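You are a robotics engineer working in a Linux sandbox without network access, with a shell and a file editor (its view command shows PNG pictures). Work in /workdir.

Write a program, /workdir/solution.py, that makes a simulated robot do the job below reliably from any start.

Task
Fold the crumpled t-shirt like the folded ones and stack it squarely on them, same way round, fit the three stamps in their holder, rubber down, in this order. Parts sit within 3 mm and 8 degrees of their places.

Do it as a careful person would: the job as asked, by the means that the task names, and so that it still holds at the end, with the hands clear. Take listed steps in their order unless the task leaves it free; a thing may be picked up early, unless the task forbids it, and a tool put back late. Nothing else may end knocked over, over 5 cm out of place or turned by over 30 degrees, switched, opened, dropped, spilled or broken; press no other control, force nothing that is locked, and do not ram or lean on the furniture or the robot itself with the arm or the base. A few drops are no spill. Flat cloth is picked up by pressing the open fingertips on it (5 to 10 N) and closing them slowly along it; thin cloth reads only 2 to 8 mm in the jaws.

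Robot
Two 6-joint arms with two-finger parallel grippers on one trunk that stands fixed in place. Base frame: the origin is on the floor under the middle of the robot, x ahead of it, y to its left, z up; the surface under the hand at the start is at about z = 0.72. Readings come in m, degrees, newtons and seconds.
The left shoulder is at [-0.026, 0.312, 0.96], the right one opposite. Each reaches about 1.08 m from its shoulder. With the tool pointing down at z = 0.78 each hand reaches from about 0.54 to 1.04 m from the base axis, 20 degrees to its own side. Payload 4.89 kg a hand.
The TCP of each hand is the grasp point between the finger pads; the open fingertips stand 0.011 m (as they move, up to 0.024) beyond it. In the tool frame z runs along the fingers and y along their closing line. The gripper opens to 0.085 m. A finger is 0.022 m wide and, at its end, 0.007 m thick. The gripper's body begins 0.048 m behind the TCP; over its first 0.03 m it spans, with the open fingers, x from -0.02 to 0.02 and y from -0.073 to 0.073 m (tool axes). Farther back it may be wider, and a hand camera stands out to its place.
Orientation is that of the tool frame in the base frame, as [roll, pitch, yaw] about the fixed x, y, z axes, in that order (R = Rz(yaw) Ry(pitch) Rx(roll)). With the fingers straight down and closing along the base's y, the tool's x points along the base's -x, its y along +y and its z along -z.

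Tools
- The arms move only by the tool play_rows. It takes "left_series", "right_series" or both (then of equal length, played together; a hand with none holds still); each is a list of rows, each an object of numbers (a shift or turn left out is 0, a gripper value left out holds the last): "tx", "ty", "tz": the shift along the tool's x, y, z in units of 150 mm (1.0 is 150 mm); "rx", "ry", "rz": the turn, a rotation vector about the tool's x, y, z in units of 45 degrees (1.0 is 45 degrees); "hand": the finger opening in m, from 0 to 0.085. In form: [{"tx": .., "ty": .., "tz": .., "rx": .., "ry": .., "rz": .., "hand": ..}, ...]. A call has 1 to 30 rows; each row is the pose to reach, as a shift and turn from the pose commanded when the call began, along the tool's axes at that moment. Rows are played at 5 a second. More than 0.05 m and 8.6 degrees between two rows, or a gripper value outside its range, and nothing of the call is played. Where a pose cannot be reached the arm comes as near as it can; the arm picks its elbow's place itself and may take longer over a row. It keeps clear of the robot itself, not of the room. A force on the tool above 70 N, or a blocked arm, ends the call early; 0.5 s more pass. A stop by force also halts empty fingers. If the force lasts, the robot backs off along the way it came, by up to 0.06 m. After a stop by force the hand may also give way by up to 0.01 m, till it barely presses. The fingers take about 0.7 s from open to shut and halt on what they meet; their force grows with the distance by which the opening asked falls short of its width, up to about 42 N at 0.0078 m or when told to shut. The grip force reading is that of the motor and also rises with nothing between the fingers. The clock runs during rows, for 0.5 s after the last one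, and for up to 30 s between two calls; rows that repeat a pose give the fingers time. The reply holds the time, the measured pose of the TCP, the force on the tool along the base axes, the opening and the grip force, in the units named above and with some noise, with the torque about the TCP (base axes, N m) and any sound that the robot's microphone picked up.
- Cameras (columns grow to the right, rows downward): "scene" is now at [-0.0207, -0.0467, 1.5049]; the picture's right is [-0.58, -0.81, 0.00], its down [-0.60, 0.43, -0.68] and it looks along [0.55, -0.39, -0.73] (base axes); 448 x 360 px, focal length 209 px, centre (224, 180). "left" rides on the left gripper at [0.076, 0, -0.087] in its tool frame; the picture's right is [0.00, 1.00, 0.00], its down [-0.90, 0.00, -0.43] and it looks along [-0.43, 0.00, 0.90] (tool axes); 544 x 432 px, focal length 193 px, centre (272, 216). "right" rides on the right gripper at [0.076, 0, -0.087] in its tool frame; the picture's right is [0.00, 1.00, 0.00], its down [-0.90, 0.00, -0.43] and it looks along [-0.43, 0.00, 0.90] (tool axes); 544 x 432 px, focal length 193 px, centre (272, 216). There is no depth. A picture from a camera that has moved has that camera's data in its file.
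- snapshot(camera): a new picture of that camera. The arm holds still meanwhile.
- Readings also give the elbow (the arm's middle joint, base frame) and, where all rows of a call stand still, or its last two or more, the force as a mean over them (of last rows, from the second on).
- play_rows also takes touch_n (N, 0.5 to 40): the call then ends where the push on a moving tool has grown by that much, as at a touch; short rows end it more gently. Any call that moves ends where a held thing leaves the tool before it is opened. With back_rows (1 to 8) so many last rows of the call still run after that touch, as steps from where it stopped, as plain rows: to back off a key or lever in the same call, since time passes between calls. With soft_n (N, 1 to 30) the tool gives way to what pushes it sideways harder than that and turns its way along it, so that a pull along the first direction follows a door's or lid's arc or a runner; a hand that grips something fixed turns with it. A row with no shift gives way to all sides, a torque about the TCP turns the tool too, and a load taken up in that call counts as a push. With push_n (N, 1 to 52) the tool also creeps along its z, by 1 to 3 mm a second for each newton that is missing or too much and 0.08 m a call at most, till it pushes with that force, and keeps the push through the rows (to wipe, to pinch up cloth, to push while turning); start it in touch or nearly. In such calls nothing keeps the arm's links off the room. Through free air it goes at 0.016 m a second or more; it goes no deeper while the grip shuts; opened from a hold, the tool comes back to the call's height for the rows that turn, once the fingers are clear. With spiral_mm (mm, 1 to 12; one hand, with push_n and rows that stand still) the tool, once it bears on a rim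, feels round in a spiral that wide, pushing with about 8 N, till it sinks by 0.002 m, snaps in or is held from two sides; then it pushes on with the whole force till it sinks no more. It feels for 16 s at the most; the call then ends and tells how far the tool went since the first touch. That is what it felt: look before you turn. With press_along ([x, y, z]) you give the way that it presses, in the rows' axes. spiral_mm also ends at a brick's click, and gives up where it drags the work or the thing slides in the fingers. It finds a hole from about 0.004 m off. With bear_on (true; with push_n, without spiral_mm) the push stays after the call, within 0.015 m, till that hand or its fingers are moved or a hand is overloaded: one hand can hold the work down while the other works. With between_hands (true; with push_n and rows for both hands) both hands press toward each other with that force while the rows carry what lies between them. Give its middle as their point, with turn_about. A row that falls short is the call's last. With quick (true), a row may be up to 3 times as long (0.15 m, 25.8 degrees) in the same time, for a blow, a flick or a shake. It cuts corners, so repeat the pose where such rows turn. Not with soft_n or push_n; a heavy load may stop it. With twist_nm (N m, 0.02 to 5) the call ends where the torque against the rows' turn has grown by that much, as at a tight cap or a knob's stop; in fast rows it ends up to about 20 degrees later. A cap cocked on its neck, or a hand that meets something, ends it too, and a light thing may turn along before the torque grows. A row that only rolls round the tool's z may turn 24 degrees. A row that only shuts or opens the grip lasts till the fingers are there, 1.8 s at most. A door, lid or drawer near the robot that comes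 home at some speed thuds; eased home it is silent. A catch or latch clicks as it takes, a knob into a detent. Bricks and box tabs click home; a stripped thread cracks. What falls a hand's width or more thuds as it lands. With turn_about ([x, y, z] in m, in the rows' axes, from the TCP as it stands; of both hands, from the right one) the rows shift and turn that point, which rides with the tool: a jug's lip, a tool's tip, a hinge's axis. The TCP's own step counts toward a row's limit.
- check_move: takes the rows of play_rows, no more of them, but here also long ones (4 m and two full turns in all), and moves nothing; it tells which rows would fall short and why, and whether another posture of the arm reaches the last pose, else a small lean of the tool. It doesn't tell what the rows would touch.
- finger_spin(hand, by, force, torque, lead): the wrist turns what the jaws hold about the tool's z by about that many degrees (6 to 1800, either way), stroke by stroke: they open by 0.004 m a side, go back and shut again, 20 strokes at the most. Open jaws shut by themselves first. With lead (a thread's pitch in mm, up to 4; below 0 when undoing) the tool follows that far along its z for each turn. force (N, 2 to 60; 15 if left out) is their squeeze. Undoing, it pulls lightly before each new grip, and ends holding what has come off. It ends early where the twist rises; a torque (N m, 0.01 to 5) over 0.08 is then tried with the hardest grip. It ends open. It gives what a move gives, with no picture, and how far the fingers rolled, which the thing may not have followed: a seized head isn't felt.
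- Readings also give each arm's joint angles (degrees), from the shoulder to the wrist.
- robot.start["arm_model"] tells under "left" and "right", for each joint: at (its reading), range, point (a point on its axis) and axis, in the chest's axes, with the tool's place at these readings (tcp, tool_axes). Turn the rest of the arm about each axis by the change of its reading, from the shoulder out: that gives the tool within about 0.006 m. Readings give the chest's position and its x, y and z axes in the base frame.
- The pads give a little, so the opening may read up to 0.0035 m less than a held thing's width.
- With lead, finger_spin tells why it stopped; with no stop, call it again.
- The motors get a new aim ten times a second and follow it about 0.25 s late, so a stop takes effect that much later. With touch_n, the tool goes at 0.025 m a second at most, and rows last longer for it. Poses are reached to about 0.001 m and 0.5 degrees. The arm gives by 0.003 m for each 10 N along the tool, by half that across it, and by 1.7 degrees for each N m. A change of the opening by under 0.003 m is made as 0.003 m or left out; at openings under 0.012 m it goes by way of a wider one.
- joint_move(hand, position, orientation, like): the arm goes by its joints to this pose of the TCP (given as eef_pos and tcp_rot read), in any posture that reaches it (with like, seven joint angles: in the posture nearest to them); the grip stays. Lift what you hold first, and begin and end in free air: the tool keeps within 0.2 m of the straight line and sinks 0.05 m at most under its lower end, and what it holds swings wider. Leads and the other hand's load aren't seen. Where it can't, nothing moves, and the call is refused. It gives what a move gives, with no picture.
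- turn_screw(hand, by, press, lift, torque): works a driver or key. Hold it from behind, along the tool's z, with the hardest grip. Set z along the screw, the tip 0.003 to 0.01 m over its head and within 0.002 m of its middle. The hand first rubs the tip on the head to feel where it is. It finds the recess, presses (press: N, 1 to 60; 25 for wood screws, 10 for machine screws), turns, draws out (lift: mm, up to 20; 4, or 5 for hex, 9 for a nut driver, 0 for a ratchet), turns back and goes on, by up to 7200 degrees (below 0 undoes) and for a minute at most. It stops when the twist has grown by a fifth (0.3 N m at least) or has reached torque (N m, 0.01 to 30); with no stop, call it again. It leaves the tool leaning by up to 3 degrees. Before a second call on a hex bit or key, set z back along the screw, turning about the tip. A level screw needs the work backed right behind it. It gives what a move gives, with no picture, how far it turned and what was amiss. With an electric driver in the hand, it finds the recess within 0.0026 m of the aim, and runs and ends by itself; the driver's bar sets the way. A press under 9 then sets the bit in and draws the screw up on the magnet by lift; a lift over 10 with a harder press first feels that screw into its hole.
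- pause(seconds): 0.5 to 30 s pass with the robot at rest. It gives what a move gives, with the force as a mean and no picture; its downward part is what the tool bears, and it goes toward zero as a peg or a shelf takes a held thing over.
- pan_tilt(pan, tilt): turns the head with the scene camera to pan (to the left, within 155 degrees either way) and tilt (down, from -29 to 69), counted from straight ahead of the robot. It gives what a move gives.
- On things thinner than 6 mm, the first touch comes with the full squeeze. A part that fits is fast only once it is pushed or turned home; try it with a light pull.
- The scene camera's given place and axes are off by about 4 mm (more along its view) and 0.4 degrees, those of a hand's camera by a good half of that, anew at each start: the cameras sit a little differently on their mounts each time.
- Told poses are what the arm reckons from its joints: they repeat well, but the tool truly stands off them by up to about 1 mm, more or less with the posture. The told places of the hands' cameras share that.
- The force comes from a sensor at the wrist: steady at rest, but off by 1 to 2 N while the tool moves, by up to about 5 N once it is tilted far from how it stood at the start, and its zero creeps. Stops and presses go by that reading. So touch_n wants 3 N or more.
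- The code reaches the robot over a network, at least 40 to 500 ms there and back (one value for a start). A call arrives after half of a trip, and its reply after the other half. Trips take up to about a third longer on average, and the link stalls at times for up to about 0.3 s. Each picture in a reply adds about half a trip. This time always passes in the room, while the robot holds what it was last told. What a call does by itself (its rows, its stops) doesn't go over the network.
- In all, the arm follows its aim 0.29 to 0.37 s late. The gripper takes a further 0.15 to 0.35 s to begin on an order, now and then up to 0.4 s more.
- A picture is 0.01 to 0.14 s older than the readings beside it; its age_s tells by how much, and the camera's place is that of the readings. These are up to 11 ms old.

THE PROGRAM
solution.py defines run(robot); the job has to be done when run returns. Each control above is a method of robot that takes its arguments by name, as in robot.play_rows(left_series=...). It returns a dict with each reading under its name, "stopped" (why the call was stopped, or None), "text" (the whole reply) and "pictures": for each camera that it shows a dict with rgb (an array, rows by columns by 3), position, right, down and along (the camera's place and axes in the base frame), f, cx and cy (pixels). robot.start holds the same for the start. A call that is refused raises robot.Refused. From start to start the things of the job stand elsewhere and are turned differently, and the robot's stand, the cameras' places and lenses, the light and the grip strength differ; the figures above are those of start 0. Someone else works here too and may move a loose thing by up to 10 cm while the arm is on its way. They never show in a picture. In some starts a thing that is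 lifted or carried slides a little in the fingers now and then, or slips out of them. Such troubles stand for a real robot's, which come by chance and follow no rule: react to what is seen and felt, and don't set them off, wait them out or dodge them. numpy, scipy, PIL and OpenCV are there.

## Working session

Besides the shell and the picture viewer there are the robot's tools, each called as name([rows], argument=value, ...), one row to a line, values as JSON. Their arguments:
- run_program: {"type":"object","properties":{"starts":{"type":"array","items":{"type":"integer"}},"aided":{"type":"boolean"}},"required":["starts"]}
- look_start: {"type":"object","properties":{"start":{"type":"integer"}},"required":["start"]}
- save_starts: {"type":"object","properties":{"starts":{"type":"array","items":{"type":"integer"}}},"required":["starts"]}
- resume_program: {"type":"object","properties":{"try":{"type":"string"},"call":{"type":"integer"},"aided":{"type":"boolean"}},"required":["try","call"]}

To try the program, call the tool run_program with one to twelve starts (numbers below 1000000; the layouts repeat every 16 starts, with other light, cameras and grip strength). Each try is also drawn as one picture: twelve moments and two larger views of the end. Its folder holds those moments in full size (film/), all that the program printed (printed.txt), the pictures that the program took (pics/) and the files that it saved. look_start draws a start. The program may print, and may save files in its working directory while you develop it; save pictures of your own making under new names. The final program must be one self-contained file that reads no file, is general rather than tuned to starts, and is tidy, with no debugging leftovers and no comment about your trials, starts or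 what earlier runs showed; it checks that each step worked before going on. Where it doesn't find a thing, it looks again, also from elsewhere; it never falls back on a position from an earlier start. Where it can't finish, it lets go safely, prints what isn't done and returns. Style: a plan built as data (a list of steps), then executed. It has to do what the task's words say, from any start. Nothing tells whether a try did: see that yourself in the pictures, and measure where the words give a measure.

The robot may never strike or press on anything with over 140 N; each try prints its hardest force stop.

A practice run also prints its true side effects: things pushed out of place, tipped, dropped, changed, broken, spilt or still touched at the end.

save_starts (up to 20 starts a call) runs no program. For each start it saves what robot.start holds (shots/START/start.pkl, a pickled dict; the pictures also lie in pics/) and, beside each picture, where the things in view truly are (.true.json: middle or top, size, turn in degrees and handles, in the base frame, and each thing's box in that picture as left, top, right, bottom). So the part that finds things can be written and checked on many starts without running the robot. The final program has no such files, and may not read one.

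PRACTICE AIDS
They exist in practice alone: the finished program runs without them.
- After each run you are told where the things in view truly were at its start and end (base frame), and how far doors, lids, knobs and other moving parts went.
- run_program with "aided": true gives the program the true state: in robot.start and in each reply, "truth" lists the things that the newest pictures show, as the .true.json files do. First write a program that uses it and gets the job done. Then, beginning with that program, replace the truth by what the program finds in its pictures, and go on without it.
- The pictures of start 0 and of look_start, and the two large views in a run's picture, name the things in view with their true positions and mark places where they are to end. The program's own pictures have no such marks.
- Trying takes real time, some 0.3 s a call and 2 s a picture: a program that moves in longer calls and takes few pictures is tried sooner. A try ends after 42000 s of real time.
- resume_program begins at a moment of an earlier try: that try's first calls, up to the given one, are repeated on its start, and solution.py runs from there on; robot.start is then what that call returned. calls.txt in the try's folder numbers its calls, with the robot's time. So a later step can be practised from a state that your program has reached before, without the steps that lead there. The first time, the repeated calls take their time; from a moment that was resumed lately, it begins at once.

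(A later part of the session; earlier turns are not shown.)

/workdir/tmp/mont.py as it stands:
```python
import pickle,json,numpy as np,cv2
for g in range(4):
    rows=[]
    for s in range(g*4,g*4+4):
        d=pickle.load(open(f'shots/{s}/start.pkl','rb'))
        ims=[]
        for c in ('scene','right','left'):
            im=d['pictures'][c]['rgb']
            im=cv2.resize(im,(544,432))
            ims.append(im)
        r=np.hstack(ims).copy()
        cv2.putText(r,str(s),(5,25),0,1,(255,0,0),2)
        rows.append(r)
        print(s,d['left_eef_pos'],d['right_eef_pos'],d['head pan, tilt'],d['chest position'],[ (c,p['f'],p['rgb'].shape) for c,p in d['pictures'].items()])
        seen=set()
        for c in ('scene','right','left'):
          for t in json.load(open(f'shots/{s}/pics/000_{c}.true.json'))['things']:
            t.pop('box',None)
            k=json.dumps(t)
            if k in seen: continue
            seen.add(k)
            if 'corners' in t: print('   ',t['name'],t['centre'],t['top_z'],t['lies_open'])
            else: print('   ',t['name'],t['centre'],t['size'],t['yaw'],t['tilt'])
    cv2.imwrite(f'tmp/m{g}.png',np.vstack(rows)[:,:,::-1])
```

```bash
cd /workdir; cat src/c_parts.py src/c_shirt.py src/d_room.py tmp/old_d_plan.py
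```

```text
# ---------------------------------------------------------------- the stamps and their holder

def rectangle(length, width):
    return resampled(np.array([(1, 1), (-1, 1), (-1, -1), (1, -1)]) * (length / 2, width / 2), 0.002)


def circle(width):
    return resampled(heading(np.arange(0, 360, 5)) * width / 2, 0.002)


def aligned(shape, grid, mask, place, reaches=(0.015, 0.01, 0.006, 0.004, 0.003, 0.002, 0.002)):
    """The shape moved onto the mask's outline: its place, its scale and the share of it that fits."""
    own, own_normals = shape
    outline, outline_normals = grid.outline(mask, 0.001)
    tree = cKDTree(np.hstack([outline, 0.004 * outline_normals]))
    place, scale = np.array(place, float), 1.0
    for reach in reaches:
        arms, normals = turned(own * scale, place[2]), turned(own_normals, place[2])
        distance, index = tree.query(np.hstack([place[:2] + arms, 0.004 * normals]))
        weights = np.maximum(1 - (distance / reach) ** 2, 0)
        misses = np.sum((outline[index] - place[:2] - arms) * normals, -1)
        slopes = np.column_stack([normals, np.sum(turned(arms, 90) * normals, -1), np.sum(arms * normals, -1)])
        weighted = slopes.T * weights
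        step = np.linalg.solve(weighted @ slopes + np.diag([0.1, 0.1, 1e-3, 2e-3]), weighted @ misses)
        place += vec(*step[:2], np.degrees(step[2]))
        scale *= 1 + step[3]
    return place, scale, np.mean(distance < 0.002)


# ---------------------------------------------------------------- the shirt
# The shirt's own frame: the origin is the top of the collar, and x points from the hem to the collar.

HALF_PATTERN = np.array([(-0.012, 0.0), (-0.009, 0.025), (0.0, 0.048), (-0.012, 0.056), (-0.046, 0.133),
                         (-0.105, 0.238), (-0.196, 0.197), (-0.18, 0.155), (-0.425, 0.148)])
PATTERN, PATTERN_NORMALS = resampled(np.vstack([HALF_PATTERN, HALF_PATTERN[:0:-1] * (1, -1)]), 0.008)
SHIRT_LENGTH = 0.425
SHIRT_AREA = 0.138
HEM = PATTERN[:, 0] < -0.32
SHOULDERS = (PATTERN[:, 0] > -0.07) & (abs(PATTERN[:, 1]) < 0.16)
BODY = (PATTERN[:, 0] < -0.22) | SHOULDERS & (abs(PATTERN[:, 1]) < 0.115)
CUFF = unplaced(PATTERN, vec(-0.15, 0.218, 114))[:, 0] > -0.028

Print = namedtuple("Print", "middle collarwards")


def rigid_fit(own, found, weights):
    a, b = (np.average(points, axis=0, weights=weights) for points in (own, found))
    moments = ((own - a) * weights[:, None]).T @ (found - b)
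    angle = np.degrees(np.arctan2(moments[0, 1] - moments[1, 0], np.trace(moments)))
    return vec(*(b - turned(a, angle)), angle)


def nearness(a, b):
    return np.exp(-norm(a[:, None] - b[None]) ** 2 / (2 * 0.08 ** 2))


class Fit:
    """A part of the pattern laid on the cloth's outline, and bent a little to follow it."""

    def __init__(self, cloth, part, place):
        tree = cKDTree(np.hstack([cloth.outline, 0.02 * cloth.normals]))
        self.place, self.own = np.array(place, float), PATTERN[part]
        self.pull = np.zeros_like(self.own)
        kernel = nearness(self.own, self.own)
        for reach, bend in [(0.035, False)] * 3 + [(0.022, False)] * 4 + [(0.025, True)] * 4 + [(0.017, True)] * 3:
            normals = turned(PATTERN_NORMALS[part], self.place[2])
            distance, index = tree.query(np.hstack([self.at(self.own), 0.02 * normals]))
            weights = np.maximum(1 - (distance / reach) ** 2, 0) + 1e-6
            if bend:
                misses = cloth.outline[index] - placed(self.own, self.place)
                self.pull = np.linalg.solve(kernel + np.diag(0.7 / weights), misses)
            else:
                self.place = rigid_fit(self.own, cloth.outline[index], weights)
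        self.share = np.mean(np.clip(2 - distance / 0.007, 0, 1))

    def at(self, own):
        own = np.asarray(own, float)
        return placed(own, self.place) + (nearness(own.reshape(-1, 2), self.own) @ self.pull).reshape(own.shape)


class Cloth:
    """The largest piece of blue cloth in a view, with its print."""

    def __init__(self, view, ignore=False):
        self.view, self.grid = view, view.grid
        grid = self.grid
        pieces = blobs(grid, grid.opened(view.blue() & ~np.asarray(ignore), 0.003), 0.008)
        if not pieces:
            raise Setback("the shirt is not in view")
        self.print, printed = self.find_print(pieces[0])
        self.mask = ndimage.binary_fill_holes(blobs(grid, pieces[0] | printed)[0])
        self.points, self.area = grid.points[self.mask], grid.area(self.mask)
        self.middle = self.points.mean(0)
        self.outline, self.normals = grid.outline(self.mask)
        self.whole = grid.area(grid.grown(self.mask, 0.005) & ~view.seen) < 0.0002

    def find_print(self, blue):
        """The print (heart, flower and leaf in a row), if its heart shows, and the cells that it covers."""
        grid, view = self.grid, self.view
        marks = ndimage.binary_fill_holes(grid.closed(blue, 0.03)) & ~blue & view.seen
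        hearts = blobs(grid, marks & view.red(), 0.0003)
        if not hearts:
            return None, np.zeros_like(blue)
        heart = grid.points[hearts[0]].mean(0)
        marks &= norm(grid.points - heart) < 0.125
        marks &= grid.grown(grid.opened(marks, 0.005), 0.006)
        beside = marks & ~grid.grown(hearts[0], 0.005) & (view.green() | (norm(grid.points - heart) < 0.08))
        if grid.area(beside) < 0.0004:
            return None, marks
        across = unit(grid.points[beside].mean(0) - heart)
        return Print(heart + 0.049 * across, turned(across, 90)), marks

    def find(self, part):
        """The best fit of a part of the pattern anywhere on the outline."""
        own, own_angles = PATTERN[part], bearing(PATTERN_NORMALS[part])
        centre, cell = own.mean(0), 0.008
        low, guesses = self.middle - 0.5, []
        for angle in range(-180, 180, 5):
            i, j = np.nonzero(abs(wrap(bearing(self.normals)[:, None] - own_angles - angle)) < 15)
            spots = self.outline[i] - turned(own[j] - centre, angle)
            hits = np.zeros((126, 126, len(own)), bool)
            hits[(*np.clip((spots - low) / cell, 0, 125).astype(int).T, j)] = True
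            votes = ndimage.maximum_filter(hits, (2, 2, 1)).sum(-1)
            peak = np.unravel_index(votes.argmax(), votes.shape)
            guesses.append((votes.max(), vec(*(low + cell * np.array(peak) - turned(centre, angle)), angle)))
        guesses.sort(key=lambda guess: -guess[0])
        return max((Fit(self, part, place) for _, place in guesses[:12]), key=lambda fit: fit.share)

    def edge(self, near, inwards, within=0.03):
        """Where the cloth begins on the line through near."""
        line = near + np.arange(-within, within, 0.001)[:, None] * inwards
        on = self.grid.read(self.mask, line) > 0.5
        return line[np.argmax(on)] if on.any() and not on[0] else near

    def inwards(self, point):
        return unit(self.points[norm(self.points - point) < 0.045].mean(0) - point)


# ---------------------------------------------------------------- the room

ROOM_GRID = Grid((0.0, -1.3), (1.3, 1.3), 0.008)
TALL_Z = 1.0
PILE_SIZE = vec(0.215, 0.184)
PILE_Z = 0.762


def box_round(points):
    """The smallest rectangle round the points: its place and its size, the long side first."""
    middle, size, angle = cv2.minAreaRect(np.float32(points * 1000))
    return vec(*np.divide(middle, 1000), angle + 90 * (size[0] < size[1])), np.sort(size)[::-1] / 1000


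def hull(grid, mask):
    filled = np.zeros(mask.shape, np.uint8)
    if mask.any():
        cv2.fillConvexPoly(filled, cv2.convexHull(np.int32(np.argwhere(mask)[:, ::-1])), 1)
    return filled > 0


class Room:
    """Where the tables are clear, where tall things stand and where the shirts lie, from several views."""

    def __init__(self, views):
        self.grid = grid = ROOM_GRID
        plain, seen = [view.plain() for view in views], sum(view.seen for view in views)
        clear = grid.opened(grid.grown(sum(plain) >= np.clip(seen, 1, 2), 0.021), 0.04)
        self.tall_distance = -grid.depth(self.tall(views, [mask & clear for mask in plain], clear))
        blue = sum(view.blue() for view in views) >= np.maximum(1, 0.55 * seen)
        shirts = [ndimage.binary_fill_holes(blob) for blob in blobs(grid, grid.closed(blue, 0.02), 0.01)]
        shirts = [blob for blob in shirts if clear[grid.grown(blob, 0.07) & ~grid.grown(blob, 0.03)].mean() > 0.25]
        if len(shirts) < 2:
            raise Setback("the pile and the crumpled shirt are not both in view")
        pile = min(shirts, key=self.unlike_pile)
        heap = next(blob for blob in shirts if blob is not pile)
        self.pile, self.heap = grid.points[pile].mean(0), grid.points[heap].mean(0)
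        self.clear = clear | grid.grown(heap, 0.06) & hull(grid, clear & grid.grown(heap, 0.2))
        self.clear_depth = grid.depth(self.clear)

    def unlike_pile(self, blob):
        _, size = box_round(self.grid.points[blob])
        size += self.grid.cell
        return 1 - self.grid.area(blob) / size.prod() + 2 * abs(size - PILE_SIZE).sum()

    def tall(self, views, bare, clear):
        """Places behind clear table over which no camera sees through to bare table."""
        grid, solid = self.grid, np.zeros_like(clear)
        for z in (0.86, 0.94):
            through = np.zeros_like(clear)
            for view, mask in zip(views, bare):
                eye = vec(*view.picture["position"])
                behind = eye[:2] + (grid.points - eye[:2]) * (eye[2] - TABLE_Z) / (eye[2] - z)
                through |= grid.read(grid.grown(mask, 0.015), behind) > 0.5
            solid |= ~through
        nearer = [grid.points - unit(grid.points) * step for step in np.arange(0.05, 0.4, 0.05)]
        return grid.opened(solid & ~clear & (grid.read(clear, nearer).max(0) > 0.5), 0.012)

    def clearance(self, points):
        return self.grid.read(self.clear_depth, points, -1.0)

# ---------------------------------------------------------------- finding room for the arms
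# A track is a row of poses of the closed fingertips. Tracks come as an array
# (choice, hand, pose, 6), and a way is one choice with its hands and TCP poses.

TALL_Z = 1.0
PARKED = {hand: pose((0.36, 0.66 * SIDE[hand]), 1.15, 30 * SIDE[hand]) for hand in HANDS}
AMPLE = 0.06


def tracks_at(tracks, places):
    """Tracks given in a thing's own frame, for each of its places."""
    places = np.reshape(places, (-1, 1, 1, 3))
    return pose(placed(tracks[..., :2], places), tracks[..., 2], tracks[..., 3] + places[..., 2],
                turned(tracks[..., 4:], places[..., 2]))


def soft_least(margins, axis=0):
    return -0.012 * np.log(np.sum(np.exp(-np.clip(margins, -1, 1) / 0.012), axis) + np.exp(-AMPLE / 0.012))


class Room:
    """Where the tables are clear and where tall things stand."""

    def __init__(self, grid, clear, tall):
        self.grid, self.clear, self.tall = grid, clear, tall
        self.clear_depth, self.tall_distance = grid.depth(clear), -grid.depth(tall)

    def clearance(self, points):
        return self.grid.read(self.clear_depth, points, -1.0)

    def arm_margin(self, hand, p):
        """How far (m) the arm is from its limits and from tall things."""
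        stretch = posture(hand, p).stretch
        middles, radii = arm_balls(hand, p)
        beside = np.maximum(self.grid.read(self.tall_distance, middles[..., :2], 1.0), 0)
        free = np.hypot(beside, np.maximum(middles[..., 2] - TALL_Z, 0)) - radii
        return np.min([STRETCH_LIMIT + 0.01 - stretch, stretch - STRETCH_LEAST, free.min(-1),
                       0.002 * (ROLL_LIMIT - abs(roll(hand, p)))], 0)

    def ways(self, tracks, hands=HANDS, flips=(0, 180)):
        """For each choice of tracks its margin, and a function that gives a choice's way."""
        options = []
        for order in itertools.permutations(hands, tracks.shape[1]):
            variants = [[self.variant(hand, tracks, role, flip) for flip in flips] for role, hand in enumerate(order)]
            for chosen in itertools.product(*variants):
                way = {hand: poses for hand, (poses, _) in zip(order, chosen)}
                margins = [margin for _, margin in chosen]
                if len(way) == 2:
                    apart = np.full(len(tracks), -0.2)
                    hopeful = np.minimum(*margins) > -0.04
                    apart[hopeful] = arms_apart(way["left"][hopeful], way["right"][hopeful]).min(-1) + 0.012
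                    margins.append(apart)
                options.append((soft_least(np.array(margins)), way))
        margins = np.array([margin for margin, _ in options])
        return margins.max(0), lambda i: {hand: poses[i] for hand, poses in options[margins[:, i].argmax()][1].items()}

    def variant(self, hand, tracks, role, flip):
        tips = tracks[:, role]
        poses = tips.copy()
        aloft = poses[..., 2] > TABLE_Z + 0.012
        poses[..., :3] = tips[..., :3] - fingertip(0) * pointing(poses)
        poses[aloft] = within_reach(hand, poses[aloft])
        poses[..., :3] = tips[..., :3] - fingertip(0) * pointing(poses)
        poses[..., 3] += flip
        if tracks.shape[1] == 2:
            across = wrap(bearing(SIDE[hand] * (tips - tracks[:, 1 - role])) - 90)
            poses[..., 3] = np.unwrap(poses[..., 3] - across, period=360) + across
            poses[..., 3] -= 360 * np.round(roll(hand, poses).mean(-1, keepdims=True) / 360)
        else:
            poses[..., 3] -= 360 * np.round(roll(hand, poses) / 360)
        awkward = 0.0004 * norm(poses[..., 4:] - tips[..., 4:]).max(-1) + 0.00003 * abs(roll(hand, poses)).max(-1)
        return poses, np.minimum(self.arm_margin(hand, poses).min(-1), AMPLE - awkward)

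    def places(self, footprint, count=700):
        """Places at which a flat shape lies on clear table, and its margin at each."""
        spots = self.grid.points[::2, ::2][self.clear_depth[::2, ::2] > 0.08]
        spots = spots[np.max([norm(spots - foot) for foot in ARM_FOOT.values()], 0) < 1.0]
        angles = np.arange(-180, 180, 10.0)
        middle = (footprint.min(0) + footprint.max(0)) / 2
        origins = spots[:, None] - turned(middle, angles)
        places = np.dstack([origins, np.broadcast_to(angles, origins.shape[:2])]).reshape(-1, 3)
        margins = self.clearance(placed(footprint, places[:, None])).min(-1)
        scatter = np.random.default_rng(0).uniform(0, 0.03, len(places))
        best = np.argsort(-np.minimum(margins, 0.03) - scatter)[:count]
        return places[best], margins[best]
```

```bash
cd /workdir; cat dev/e5.py dev/dbg.py dev/lib.py dev/e6.py dev/mock.py
```

```text
def tipz(h): return TABLE_Z+h
def touch(edge,inw,depth): return pose(edge+inw*depth,tipz(.002),bearing(inw)-90)
def fold_track(edge,inw,depth,a,b,lean=30,rest=.018):
    n=turned(unit(b-a),90); p=edge+inw*depth
    if (a-p)@n<0: n=-n
    r=(a-p)@n; y0=bearing(inw)-90; dy=2*wrap(bearing(n)-bearing(inw))
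    out=[touch(edge,inw,depth)]
    for t in (.25,.5,.75,1):
        out.append(pose(p+n*(r-.002)*(1-np.cos(np.pi*t)),tipz(.004+(rest-.004)*t+.8*r*np.sin(np.pi*t)),y0+dy*t,-n*lean*t))
    return np.array(out)
def lay_track(p,yaw,d,L,lean=30,rest=.014,extra=.04):
    return np.array([pose(p-d*(L+extra),tipz(L+.04),yaw),pose(p-d*(L+extra-.02),tipz(L-.01),yaw),pose(p-d*.07,tipz(.05),yaw,-d*lean*.7),pose(p,tipz(rest),yaw,-d*lean)])
class X:
    def __init__(s,robot):
        s.spy=Spy(robot); s.a=Arms(s.spy); s.L=s.spy.layout()
        s.g,s.depth,s.tilt,s.style,s.far,s.half={1:(.04,.03,3,0,'sleeve',('hem',2)),2:(.04,.03,3,1,'sleeve',('collar',2)),9:(.035,.043,0,2,'sleeve',('hem',1)),
            12:(.05,.025,0,0,'hem',('collar',1)),13:(.04,.02,6,1,'hem',('collar',2)),14:(.05,.03,12,0,'hem',('hem',2))}[s.L]
        lx,ly={1:(.641,-.33),2:(.691,-.28),9:(.641,-.23),14:(.641,-.33),12:(.691,-.28),13:(.641,-.23)}[s.L]
        g=Grid((0,-1.3),(1.4,1.3),.01); x,y=g.points[...,0],g.points[...,1]
        tall=(abs(x-lx)<.1)&(abs(y-ly)<.215); clear=(x>lx-.451)&(x<lx+.17)&(y>ly-.24)&(y<ly+.72)&~tall
        for k,t in s.spy.true.items():
            if 'stamp' in k: clear&=norm(g.points-t['centre'][:2])>.04
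        s.room=Room(g,clear,tall); t=s.spy.true['folded blue t-shirt']; s.pile=vec(*t['centre'][:2],t['yaw']+90); s.edge=lx-.451; s.ly=ly
    def own(s):
        t=s.spy.true['blue t-shirt']; return np.array(t['own_corners']+[t['neck']])[:,:2]
    def goto(s,P,gaps={},then=()):
        a=s.a; hi=lambda p: within_reach_h(p)
        up={h:within_reach(h,raised(a.pose(h),max(0,1.0-a.pose(h)[2]))) for h in P}
        ov={h:within_reach(h,raised(P[h],max(0,1.0-P[h][2]))) for h in P}
        a.move(Leg(up),Leg(ov,gaps=gaps),Leg(P),*then)
    def look(s,tag,hand='right',c=None,park=True,onpile=False):
        a=s.a
        if c is None: c=vec(*s.spy.true['blue t-shirt']['centre'][:2])
        out=unit(c-ARM_FOOT[hand])
        for lean in range(0,50,5):
            p=pose(c,TABLE_Z,0,out*lean); p[:3]-=(.3 if onpile else .48)*pointing(p)
            if posture(hand,p).stretch<.77: break
        P={hand:p}
        if park: P[other(hand)]=PARKED[other(hand)]
        s.goto(P,{hand:OPEN}); s.spy.tag=tag
        ig=lambda q:(abs(unplaced(q,s.pile))<(.15,.13)).all(-1)
        return Cloth(a.snapshot(hand),OPEN,c,None if onpile else ig)
    def pinch(s,T,inw,g=None,park=True,tilt=None):
        a=s.a; g=g or s.g; tilt=s.tilt if tilt is None else tilt; todo=dict(T)
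        for k in range(3):
            P={}
            for h,p in todo.items():
                q=pose(p[:2]-inw[h]*(g/2-.008*k),tipz(.004+g/2*np.sin(np.radians(tilt))),p[3],inw[h]*tilt); q[:3]-=fingertip(g)*pointing(q); P[h]=q
            H={h:raised(p,.05) for h,p in P.items()}; G={h:g for h in P}
            if k==0:
                if park and len(P)==1: o=other(list(P)[0]); H[o]=PARKED[o]
                s.goto(H,G); a.move(Leg(P,.12))
            else: a.move(Leg({},gaps=G),Leg({h:raised(p,.02) for h,p in P.items()},GENTLE),Leg(P,.08))
            P={h:a.aim(h) for h in P}; legs=[Leg({},gaps=G)]*3
            if s.style==0: legs+=[grip_leg(P,0.0)]
            else:
                for t in (.33,.67,1):
                    sh=(g/2 if s.style==1 else .003)
                    legs.append(Leg({h:P[h]+vec(*(inw[h]*sh*t),0,0,0,0) for h in P},sh/.55,{h:g*(1-t) for h in P}))
                legs+=[grip_leg(P,0.0)]
            a.play(*legs,push_n=6)
            s.spy.tag='pinch'
            for h in P: a.snapshot(h)
            todo={h:p for h,p in todo.items() if a.gap(h)<.0006}; tilt=min(tilt,3)
            if not todo: return
        raise Setback('pinch')
    def follow(s,way,i,j,v): return [Leg({h:w[k] for h,w in way.items()},v) for k in range(i,j)]
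    def release(s,hs,snap=True):
        a=s.a; s.spy.tag='laid'
        if snap: a.snapshot(list(hs)[0])
        P={h:a.pose(h) for h in hs}
        for h,p in P.items(): p[:3]-=.04*pointing(p)
        a.move(grip_leg(hs,.03),Leg(P,.12),Leg({h:raised(p,.05) for h,p in P.items()},BRISK))
    def fold(s,tr,inws,g=None,tilt=None):
        m,way=s.room.ways(np.array(tr)[None]); way=way(0); log('fold margin',m,list(way))
        inw={h:inws[int(np.argmin([norm(t[0,:2]-w[0,:2]) for t in tr]))] for h,w in way.items()}
        s.pinch({h:w[0] for h,w in way.items()},inw,g,tilt=tilt)
        s.a.move(*s.follow(way,1,5,GENTLE)); s.release(way)
    def side_tracks(s,sg,at,turn,edge=lambda p,d:p):
        a,b=at(vec(-.03,sg*.088)),at(vec(-.425,sg*.076)); inws=[turned(vec(.41,-sg*.91),turn),turned(vec(0,-sg),turn)]
        return [fold_track(edge(at(p),d),d,s.depth,a,b) for p,d in zip((vec(-.128,sg*.228),vec(-.403,sg*.148)),inws)],inws
    def half_tracks(s,place,edge=lambda p,d:p):
        end,n=s.half; d=turned(vec(1 if end=='hem' else -1,0),place[2]); tr=[]
        for y in ((0,) if n==1 else (.055,-.055) if end=='hem' else (.068,-.068)):
            p=vec(-.425 if end=='hem' else -.015,y)
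            t=fold_track(edge(placed(p,place),d),d,max(s.depth,.03),placed(vec(-.22,0),place),placed(vec(-.22,1),place),rest=.026)
            t[:,4:]+=turned(vec(0,-np.sign(y)*6),place[2]); tr.append(t)
        return tr,[d]*n
    def flat_places(s):
        foot=np.vstack([PATTERN[::5],[(.03,0),(-.46,.14),(-.46,-.14)]]); places,m=s.room.places(foot); ms=[m+.01]
        for tr in (s.side_tracks(1,lambda p:p,0)[0],s.side_tracks(-1,lambda p:p,0)[0],s.half_tracks(vec(0,0,0))[0]):
            ms.append(s.room.ways(tracks_at(np.array(tr),places))[0]-.01)
        m=soft_least(np.array(ms)); i=np.argsort(-m)[:200]; log('flat',places[i[0]],np.array(ms)[:,i[0]]); return places[i],m[i]
    def main(s):
        a=s.a; places,pm=s.flat_places(); a.call('pan_tilt',pan=5,tilt=52)
        k=s.own()[3]; c=s.look('heap','left'); d=unit(c.middle-k); x0=s.edge+.17; y0=s.ly+.34
        T=touch(k,d,s.depth+.005); T[3]=wrap(T[3],180)
        s.pinch({'left':T},{'left':d})
        a.move(Leg({'left':raised(a.pose('left'),.08)},GENTLE),Leg({'left':within_reach('left',pose((x0,y0-.22),1.28,T[3]))}),Leg({'left':pose((x0+.02,y0+.24),.80,T[3])},BRISK))
        c=s.look('wedge',park=False); o=s.own(); P=a.pose('left')[:2]
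        k=o[2] if s.far=='sleeve' else o[1]; d=unit(P-k)
        if s.far=='sleeve': k=k+turned(d,90)*np.sign((o[1]-o[2])@turned(d,90))*.008
        T=touch(c.edge(k,d),d,s.depth); T[3]=wrap(T[3],180)
        s.pinch({'right':T},{'right':d},park=False)
        L=.34 if s.far=='sleeve' else .29; w=norm(a.pose('left')[:3]-a.pose('right')[:3])-.03; ym=y0+.1
        at=lambda x,z,w,l=0:{h:pose((x,ym+SIDE[h]*w/2),z,0,(l,0)) for h in HANDS}
        a.move(Leg(at(x0+.08,1.13,w),BRISK)); a.play(Leg(at(x0+.08,1.13,.6),.05),touch_n=3)
        s.spy.tag='taut'; a.snapshot('scene'); w=norm(a.pose('left')[:3]-a.pose('right')[:3])-.015
        foot=np.array([(.03,y*w/2) for y in (-1.1,-.5,0,.5,1.1)]+[(-L/2,y*.21) for y in (-1,1)]+[(-L,y*.14) for y in (-1,0,1)])
        pl,fm=s.room.places(foot,3000); nxt=[(-.3,.125),(-.3,-.125)] if s.far=='sleeve' else [(-.06,.24),(-.22,.08)]
        nm=s.room.ways(tracks_at(np.array([[pose(p,tipz(.002),90)] for p in nxt]),pl))[0]
        lay=tracks_at(np.array([lay_track(vec(0,SIDE[h]*w/2),0,vec(1,0),L-.03,lean=0,rest=.012,extra=.01) for h in HANDS]),pl); lay[...,3]=wrap(lay[...,3],180)
        m,way=s.room.ways(lay,flips=(0,)); i=np.argmax(soft_least(np.array([m,fm+.01,nm,.06-.001*abs(wrap(pl[:,2],180))]))); log('spread',pl[i],m[i],fm[i],nm[i]); way=way(i)
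        a.move(*s.follow(way,0,1,BRISK),*s.follow(way,1,3,.3),*s.follow(way,3,4,GENTLE)); s.release(HANDS,False)
        for attempt in range(4):
            c=s.look('open%d'%attempt); o=s.own(); op=s.spy.true['blue t-shirt']['lies_open']
            cr=lambda p,q:p[0]*q[1]-p[1]*q[0]
            hem=norm(o[0]-o[1])>.265
            if hem:
                mid=(o[0]+o[1])/2; up=turned(unit(o[0]-o[1]),-90); faceup=up@(c.middle-mid)>0; up=up if faceup else -up
                place=vec(*(mid+up*.425),bearing(up))
                if op>.88 and not faceup and norm(o[4]-mid)>.39 and norm(o[2]-o[3])>.42 and attempt: break
            if attempt==3: return
            if hem and (attempt!=1 or s.far!='sleeve' or norm(o[4]-mid)<.39):
                fit=Fit(c,place,PATTERN[:,0]<-.25); hold=np.array([(-.425,.125),(-.425,-.125)]); inws=np.array([(1.,0),(1,0)]); d=vec(-1,0); L=.41
            else:
                up=turned(unit(o[3]-o[2]),-90); faceup=up@(o[4]-o[2])>0; up=up if faceup else -up
                fit=Fit(c,vec(*(o[4]+up*.012),bearing(up)),PATTERN[:,0]>-.11); hold=np.array([(-.041,.122),(-.041,-.122)]); inws=np.array([(-.92,-.39),(-.92,.39)]); d=vec(1,0); L=.37
            log('hold',hold[0],faceup,fit.place)
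            iw=turned(inws,fit.place[2]); T=np.array([touch(c.edge(fit.at(p),i,.015),i,s.depth) for p,i in zip(hold,iw)])
            U=T.copy(); U[:,2]=tipz(L+.06); U[:,:2]+=iw.mean(0)*.08
            mir=vec(1,-1 if faceup else 1)
            lay=np.array([lay_track((p+i*s.depth)*mir,bearing(i)-90+(180 if faceup else 0),d,L) for p,i in zip(hold,inws)])
            lay=tracks_at(lay,places); tr=np.concatenate([np.broadcast_to(np.stack([T,U],1),(len(places),2,2,6)),lay],2)
            m,way=s.room.ways(tr); i=np.argmax(soft_least(np.array([m,pm]))); way=way(i); log('lay',places[i],m[i],pm[i])
            inw={h:iw[int(np.argmin(norm(T[:,:2]-w[0,:2])))] for h,w in way.items()}
            s.pinch({h:w[0] for h,w in way.items()},inw)
            legs=s.follow(way,1,2,BRISK); l,r=way['left'],way['right']
            for t in np.arange(1,7)/6:
                mix=lambda v:v[1]+(v[2]-v[1])*t
                ang=mix(wrap(bearing(l-r)-90))+90; wd=mix(norm((l-r)[:,:2])); cen=mix(l+r)[:2]/2; P={}
                for h in HANDS: p=mix(way[h]); p[:2]=cen+SIDE[h]*heading(ang)*wd/2; P[h]=within_reach(h,p)
                legs.append(Leg(P,BRISK))
            a.move(*legs); s.spy.tag='hang'; a.snapshot('scene')
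            a.move(*s.follow(way,3,5,.3),*s.follow(way,5,6,GENTLE)); s.release(HANDS)
        for sg in (1,-1):
            fit=Fit(c,place,True if sg==1 else PATTERN[:,1]<.06); place=fit.place; log('place',place)
            s.fold(*s.side_tracks(sg,fit.at,place[2],c.edge)); c=s.look('side%d'%sg)
        q=unplaced(c.points,place); ys=[np.percentile(q[abs(q[:,0]-x)<.03,1],[1,99]).mean() for x in (-.1,-.35)]
        place=vec(*placed(vec(0,ys[0]+(ys[0]-ys[1])*.4),place),place[2]+np.degrees((ys[0]-ys[1])/.25)); log('strip',place)
        s.fold(*s.half_tracks(place,c.edge)); c=s.look('half')
        e=heading(place[2])*(1 if s.half[0]=='hem' else -1); k=c.edge(c.middle+e*.11,-e,.06); dp=.045
        T=touch(k,-e,dp); U=T.copy(); U[2]=tipz(.3); U[:2]-=e*.12; pd=heading(s.pile[2])
        lay=lay_track(s.pile[:2]+pd*(.105-dp),T[3]+s.pile[2]-bearing(e)+(180 if s.half[0]=='hem' else 0),pd,.19,lean=20,rest=.016,extra=0); lay[:,2]+=.042
        lay[:2,4:]-=pd*15
        m,way=s.room.ways(np.vstack([T,U,lay])[None,None],('left',)); way=way(0); log('carry',m,way)
        s.pinch({'left':way['left'][0]},{'left':-e},.06,tilt=max(s.tilt,4))
        a.move(*s.follow(way,1,2,GENTLE)); s.spy.tag='carry'; a.snapshot('scene'); a.snapshot('left')
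        a.move(*s.follow(way,2,3,.3)); a.move(*s.follow(way,3,6,.15)); s.release(['left'])
        s.look('pile','left',s.pile[:2]+pd*.03,onpile=True)
def run(robot):
    try: X(robot).main()
    except Exception: log(traceback.format_exc())

# ---- dev harness
import time, json, pickle, traceback
LOG=open('log.txt','w')
np.set_printoptions(precision=3,suppress=True,linewidth=200)
def log(*a): print(*a,file=LOG,flush=True)
HEAPS={0:(.462,-.886),1:(.362,-.058),2:(.385,-.039),3:(.429,-.774),4:(.363,-.822),5:(.376,-.895),6:(.852,-.318),7:(.39,-.868),8:(.392,-.117),9:(.364,-.062),10:(.344,-.027),11:(.424,-.176),12:(.462,-.009),13:(.355,-.019),14:(.41,-.075),15:(.326,-.047)}
class Spy:
    def __init__(s,robot):
        s.r=robot; s.start=robot.start; s.Refused=robot.Refused; s.n=0; s.true={}; s.note(s.start); s.tag=''; s.last=s.start
    def note(s,r):
        for t in r.get('truth',[]):
            if t['name']=='folded blue t-shirt' and t['centre'][2]<.74: continue
            s.true[t['name']]=t
    def layout(s):
        c=s.true['blue t-shirt']['centre'][:2]; return min(HEAPS,key=lambda k:norm(vec(*HEAPS[k])-c))
    def __getattr__(s,name):
        def f(**k):
            t=time.time()
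            try: r=getattr(s.r,name)(**k)
            except s.Refused as e: log('REFUSED',name,e); raise
            s.n+=1; s.note(r)
            if 'left_eef_pos' in r: s.last=r
            if name=='check_move': return r
            if name=='snapshot':
                sh=s.true.get('blue t-shirt')
                log(s.n,'snap',k['camera'],s.tag,*([sh['own_corners'],sh['neck'],sh['lies_open'],sh['top_z']] if sh else []))
                p=dict(r['pictures'][k['camera']]); fn='s%03d_%s_%s'%(s.n,k['camera'],s.tag)
                cv2.imwrite(fn+'.png',p.pop('rgb')[:,:,::-1]); p={a:np.array(b).tolist() for a,b in p.items()}
                if sh: p['own']=sh['own_corners']+[sh['neck']]
                p['gap']=s.last.get(k['camera']+'_finger_gap',0); p['joints']=[s.last[h+'_eef_pos']+s.last[h+'_tcp_rot'] for h in HANDS]; json.dump(s.true,open('true%03d.json'%s.n,'w'))
                json.dump(p,open(fn+'.json','w')); return r
            log(s.n,name.replace('play_rows','go'),*['%s=%s'%(a.replace('_series',''),b if 'series' not in a else len(b)) for a,b in k.items()],'real %.0f'%(time.time()-t),'t',r.get('t'),(r.get('stopped') or '')[:90],
              *['%s %s F%s g%s/%s'%(h[0],r.get(h+'_eef_pos'),r.get(h+'_contact_force'),r.get(h+'_finger_gap'),r.get(h+'_grasp_force')) for h in HANDS if h+'_series' in k])
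            extra=[l for l in r['text'].split('\n') if not l.startswith(('t:','left_','right_','chest','head','left joints','right joints','stopped in'))]
            if extra: log('     ',extra)
            return r
        return f
import glob,json,sys,pickle,os,time
for f in sorted(glob.glob('/workdir/src/*.py')): exec(compile(open(f).read(),f,'exec'))
np.set_printoptions(precision=4,suppress=True,linewidth=200)
def load(f):
    p={k:np.array(v) if isinstance(v,list) else v for k,v in json.load(open(f[:-4]+'.json')).items()}; p['rgb']=cv2.imread(f)[:,:,::-1].copy(); return p
def shot(run,s,pat): return sorted(glob.glob(f'/workdir/runs/{run:03d}_start{s}/s*{pat}*.png'))
def truth(f): return json.load(open(os.path.dirname(f)+'/true'+os.path.basename(f)[1:4]+'.json'))
def up(im,k=1): 
    im=np.ascontiguousarray(np.clip(im,0,255).astype('u1')[::-1,::-1])
    if im.ndim==2: im=np.dstack([im]*3)
    return cv2.resize(im,None,fx=k,fy=k,interpolation=cv2.INTER_NEAREST if k>=1 else cv2.INTER_AREA)
def px(g,p,k=1):
    n=np.array(g.points.shape[:2]); i=(n-.5-(np.asarray(p)-g.low)/g.cell)*k
    return np.round(i[...,::-1]).astype(int)
def dots(im,g,pts,col,k=1,r=1):
    for q in px(g,np.reshape(pts,(-1,2)),k): cv2.circle(im,(int(q[0]),int(q[1])),r,col,-1)
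def label(im,t,y=14): cv2.putText(im,t,(3,y),0,.45,(0,0,0),3); cv2.putText(im,t,(3,y),0,.45,(255,255,0),1); return im
def save(ims,cols,out='/workdir/tmp/a.png'):
    H=max(i.shape[0] for i in ims); W=max(i.shape[1] for i in ims)
    ims=[cv2.copyMakeBorder(i,0,H-i.shape[0],0,W-i.shape[1],0) for i in ims]
    while len(ims)%cols: ims.append(ims[0]*0)
    cv2.imwrite(out,np.vstack([np.hstack(ims[i:i+cols]) for i in range(0,len(ims),cols)])[:,:,::-1])
def run(robot):
    spy=Spy(robot); a=Arms(spy)
    try:
        a.move(Leg({h:raised(a.pose(h),1.2-a.pose(h)[2]) for h in HANDS}),Leg({h:pose((.40,.75*SIDE[h]),1.28) for h in HANDS}))
        spy.tag='sv1'; a.snapshot('left'); a.snapshot('right'); a.call('pan_tilt',pan=0,tilt=55); a.snapshot('scene')
        a.move(Leg({h:pose((.62,.30*SIDE[h]),1.25) for h in HANDS}))
        spy.tag='sv2'; a.snapshot('left'); a.snapshot('right')
        t=spy.true['folded blue t-shirt']; pile=vec(*t['centre'][:2],t['yaw']+90); h='left' if pile[1]>.1 else 'right'
        a.move(Leg({h:pose(pile[:2],1.05,pile[2]),other(h):raised(PARKED[other(h)],.1)})); spy.tag='pile'; a.snapshot(h)
        c=placed(vec(.26,0),pile)
        a.move(Leg({h:pose(c,1.0,pile[2])})); spy.tag='area'; a.snapshot(h)
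        for flip in (0,180):
            p=pose(c,.84,pile[2]+flip); p[3]+=wrap(roll(h,p))-roll(h,p); p[:2]+=heading(p[3])*.03; log('roll',roll(h,p))
            if abs(roll(h,p))<165: a.move(Leg({h:p})); spy.tag='holder%d'%flip; a.snapshot(h)
        for k in ('oblong','round','square'):
            t=spy.true[k+' stamp']; p=pose(t['centre'][:2],.84,wrap(t['yaw'],180)); p[:2]+=heading(p[3])*.03
            a.move(Leg({h:p})); spy.tag=k; a.snapshot(h)
    except Exception: log(traceback.format_exc())
# kinematic mock: no cloth physics; shows a flat template shirt. usage: mock.py layout
import sys,pickle,json,os
L=int(sys.argv[1]); src=open('/workdir/solution.py').read(); os.makedirs('/workdir/tmp/mock',exist_ok=True); os.chdir('/workdir/tmp/mock')
exec(compile(src,'/workdir/solution.py','exec'))
class Mock:
    class Refused(Exception): pass
    def __init__(s):
        s.start=pickle.load(open(f'/workdir/shots/{L}/start.pkl','rb')); s.st=dict(s.start); s.st['text']=''
        s.st['truth']=s.start['truth']=json.load(open(f'/workdir/shots/{L}/pics/000_scene.true.json'))['things']; s.place=vec(.35,.15,180); s.n=0
    def shirt(s,place):
        s.place=place; t=dict(s.st['truth'][0]); q=placed(np.array([(-.425,-.148),(-.425,.148),(-.105,.238),(-.105,-.238),(-.012,0),(-.2,0)]),place); q=np.c_[q,[.72]*6].round(3).tolist()
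        t.update(own_corners=q[:4],neck=q[4],centre=q[5],lies_open=1); s.st['truth']=[t]+s.st['truth'][1:]
    def pan_tilt(s,**k): return dict(s.st)
    pause=pan_tilt
    def snapshot(s,camera):
        if camera=='scene': return dict(pictures=s.start['pictures'],text='')
        R=Rotation.from_euler('xyz',s.st[camera+'_tcp_rot'],degrees=True).as_matrix()
        p=dict(position=s.st[camera+'_eef_pos']+R@[.076,0,-.087],right=R@[0,1,0],down=R@[-.9025,0,-.4307],along=R@[-.4307,0,.9025],f=192.7,cx=272,cy=216)
        for l in open('log.txt'):
            if l.startswith('lay ['): s.shirt(vec(*map(float,l[5:l.index(']')].split())))
            if l.startswith('spread ['): q=vec(*map(float,l[8:l.index(']')].split())); s.shirt(vec(*placed(vec(.1,0),q),q[2]))
        im=np.full((432,544,3),(200,190,160),np.uint8); cv2.fillPoly(im,[np.stack(project(p,placed(PATTERN,s.place),.724),-1).clip(-2000,2000).round().astype('i4')],(100,155,175)); p['rgb']=im
        return dict(pictures={camera:p},truth=s.st['truth'],text='')
    def play_rows(s,**k):
        a=Arms(s); a.readings=s.st; R0={h:Rotation.from_euler('xyz',s.st[h+'_tcp_rot'],degrees=True) for h in HANDS}; p0={h:vec(*s.st[h+'_eef_pos']) for h in HANDS}
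        hs=[h for h in HANDS if h+'_series' in k]; n=len(k[hs[0]+'_series']); assert n<=30
        for i in range(n):
            for h in hs:
                v=np.array([[0]*6]+[list(r.values())[:6] for r in k[h+'_series']]); d=v[i+1]-v[i]; q=3 if k.get('quick') else 1
                assert norm(d[:3])*.15<=.05*q and norm(d[3:])*45<=8.6*q or (Rotation.from_rotvec(v[i,3:]*45,degrees=True).inv()*Rotation.from_rotvec(v[i+1,3:]*45,degrees=True)).magnitude()<.15*q and norm(d[:3])*.15<=.05*q,(d,q)
                s.st[h+'_eef_pos']=(p0[h]+R0[h].apply(v[i+1,:3]*.15)).round(4).tolist(); s.st[h+'_tcp_rot']=(R0[h]*Rotation.from_rotvec(v[i+1,3:]*45,degrees=True)).as_euler('xyz',degrees=True).tolist()
                if 'hand' in k[h+'_series'][i]: s.st[h+'_finger_gap']=max(.004,k[h+'_series'][i]['hand'])
                p=a.pose(h); st=posture(h,p).stretch
                if st>.815 or st<.16 or abs(roll(h,p))>168: log('WARN',h,i,p,st,roll(h,p))
            ap=arms_apart(a.pose('left'),a.pose('right'))
            if ap<-.015: log('WARN apart',i,ap)
        return dict(s.st)
t=time.time(); run(Mock()); print('time',time.time()-t)
```

View /workdir/start0/pics/000_scene.png

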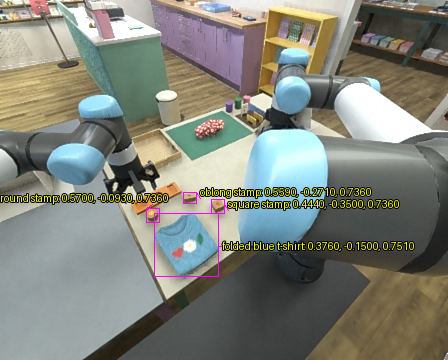

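```bash
cd /workdir; ls runs; ls runs/009_start1 runs/007_start2 | head -150; cat tmp/v1.py; cat dev/mont.py; cat shots/1/pics/000_scene.true.json | head -c 2500
```

```text
003_start1
004_start0
004_start1
004_start10
004_start11
004_start2
004_start3
004_start4
004_start5
004_start6
004_start7
004_start8
004_start9
005_start1
005_start11
005_start12
005_start14
005_start2
005_start8
006_start0
006_start1
006_start2
007_start1
007_start12
007_start13
007_start14
007_start2
007_start9
008_start13
009_start0
009_start1
009_start10
009_start11
009_start13
009_start14
009_start3
009_start4
009_start5
009_start6
009_start8
009_start9
runs/007_start2:
calls.txt
film
film.png
log.txt
pics
printed.txt
s003_left_heap.json
s003_left_heap.png
s007_left_pinch.json
s007_left_pinch.png
s010_right_wedge.json
s010_right_wedge.png
s014_right_pinch.json
s014_right_pinch.png
s017_scene_taut.json
s017_scene_taut.png
s021_right_open0.json
s021_right_open0.png
s025_left_pinch.json
s025_left_pinch.png
s026_right_pinch.json
s026_right_pinch.png
s028_scene_hang.json
s028_scene_hang.png
s030_left_laid.json
s030_left_laid.png
s033_right_open1.json
s033_right_open1.png
s037_left_pinch.json
s037_left_pinch.png
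s038_right_pinch.json
s038_right_pinch.png
s040_left_laid.json
s040_left_laid.png
s043_right_side1.json
s043_right_side1.png
s047_left_pinch.json
s047_left_pinch.png
s048_right_pinch.json
s048_right_pinch.png
s050_left_laid.json
s050_left_laid.png
s053_right_side-1.json
s053_right_side-1.png
s057_left_pinch.json
s057_left_pinch.png
s058_right_pinch.json
s058_right_pinch.png
s060_left_laid.json
s060_left_laid.png
s063_right_half.json
s063_right_half.png
s067_left_pinch.json
s067_left_pinch.png
s069_scene_carry.json
s069_scene_carry.png
s070_left_carry.json
s070_left_carry.png
s073_left_laid.json
s073_left_laid.png
s076_left_pile.json
s076_left_pile.png
solution.py

runs/009_start1:
calls.txt
film
film.png
log.txt
pics
printed.txt
s002_left_sv1.json
s002_left_sv1.png
s003_right_sv1.json
s003_right_sv1.png
s005_scene_sv1.json
s005_scene_sv1.png
s007_left_sv2.json
s007_left_sv2.png
s008_right_sv2.json
s008_right_sv2.png
s010_left_pile.json
s010_left_pile.png
s012_left_area.json
s012_left_area.png
s014_left_holder0.json
s014_left_holder0.png
s016_left_holder180.json
s016_left_holder180.png
s018_left_oblong.json
s018_left_oblong.png
s020_left_round.json
s020_left_round.png
s022_left_square.json
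s022_left_square.png
solution.py
true002.json
true003.json
true005.json
true007.json
true008.json
true010.json
true012.json
true014.json
true016.json
true018.json
true020.json
true022.json
exec(open('/workdir/dev/lib.py').read())
ims=[]
fs=[f for s in (1,2,9,12,13) for f in shot(7,s,'open')]+[shot(7,s,'wedge')[0] for s in (1,2,9,12)]+[shot(7,s,'heap')[0] for s in (1,2,9,12,13,14)]
for f in fs:
    p=load(f); o=p['own'][:,:2]; c=(o.min(0)+o.max(0))/2
    g=Grid(c-.33,c+.33,.002); t=time.time(); v=View(p,g,.724,.085); cl=Cloth(v); im=up(v.rgb); txt=f'A{cl.area/SHIRT_AREA:.2f}'
    dots(im,g,cl.outline,(0,0,0),r=0)
    for name,part,col in (('B',BODY,(255,255,0)),('H',HEM,(255,0,0)),('S',SHOULDERS,(0,255,0)),('C',CUFF,(255,0,255))):
        ft=cl.find(part); txt+=f' {name}{ft.share:.2f}'
        if ft.share>.75: dots(im,g,ft.at(ft.own),col)
    if cl.print: dots(im,g,[cl.print.middle+cl.print.collarwards*k for k in (0,.01,.02,.03,.04)],(0,0,255),r=2)
    ims.append(label(label(im,f.split('/')[3][9:]+' '+f[-9:-4]+' %.1fs'%(time.time()-t)),txt,30))
save(ims,6)
import sys,cv2,numpy as np,os
# usage: mont.py out cols scale files...
out,cols,sc=sys.argv[1],int(sys.argv[2]),float(sys.argv[3])
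ims=[]
for f in sys.argv[4:]:
    im=cv2.imread(f)
    if not ims: W,H=int(im.shape[1]*sc),int(im.shape[0]*sc)
    k=min(W/im.shape[1],H/im.shape[0])
    im=cv2.resize(im,(min(W,round(im.shape[1]*k)),min(H,round(im.shape[0]*k))),interpolation=cv2.INTER_CUBIC if k>1 else cv2.INTER_AREA)
    im=cv2.copyMakeBorder(im,0,H-im.shape[0],0,W-im.shape[1],0)
    p=f.split('/'); lab=(p[1][:3]+' ' if p[0]=='runs' else '')+os.path.basename(f)[:-4]
    cv2.putText(im,lab,(3,14),0,.5,(0,0,0),3); cv2.putText(im,lab,(3,14),0,.5,(0,255,255),1); ims.append(im)
while len(ims)%cols: ims.append(ims[0]*0)
cv2.imwrite(out,np.vstack([np.hstack(ims[i:i+cols]) for i in range(0,len(ims),cols)]))
{"time_s": 0.0, "things": [{"name": "blue t-shirt", "centre": [0.362, -0.058, 0.755], "corners": [[0.44, 0.025, 0.721], [0.281, 0.023, 0.725], [0.29, -0.112, 0.722], [0.45, -0.134, 0.731]], "top_z": 0.838, "own_corners": [[0.321, -0.079, 0.723], [0.362, -0.072, 0.721], [0.43, -0.11, 0.721], [0.308, 0.031, 0.721]], "lies_open": 0.21, "neck": [0.407, -0.027, 0.727], "box": [245, 190, 292, 233]}, {"name": "square stamp", "centre": [0.479, 0.431, 0.736], "size": [0.044, 0.044, 0.032], "yaw": 176.0, "tilt": 0, "foot_top_z": [0.72, 0.752], "box": [179, 155, 192, 166]}, {"name": "round stamp", "centre": [0.515, 0.659, 0.736], "size": [0.048, 0.048, 0.032], "yaw": -97.0, "tilt": 0, "foot_top_z": [0.72, 0.752], "box": [147, 140, 158, 150]}, {"name": "oblong stamp", "centre": [0.515, 0.524, 0.736], "size": [0.03, 0.056, 0.032], "yaw": 156.0, "tilt": 0, "foot_top_z": [0.72, 0.752], "box": [168, 145, 179, 157]}, {"name": "folded blue t-shirt", "centre": [0.333, 0.603, 0.751], "size": [0.189, 0.229, 0.021], "yaw": -89.0, "tilt": 0, "foot_top_z": [0.741, 0.762], "box": [115, 155, 166, 187]}, {"name": "folded blue t-shirt",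 "centre": [0.344, 0.596, 0.73], "size": [0.189, 0.229, 0.021], "yaw": -91.0, "tilt": 0, "foot_top_z": [0.718, 0.742], "box": [147, 154, 169, 174]}, {"name": "gift crate leaflet", "centre": [0.641, -0.33, 0.853], "size": [0.42, 0.193, 0.265], "yaw": 90.0, "tilt": 0, "foot_top_z": [0.72, 0.985], "box": [290, 139, 440, 212]}, {"name": "short divider", "centre": [0.83, -0.175, 0.751], "size": [0.088, 0.004, 0.05], "yaw": 180.0, "tilt": 0, "foot_top_z": [0.726, 0.776]}]}
```

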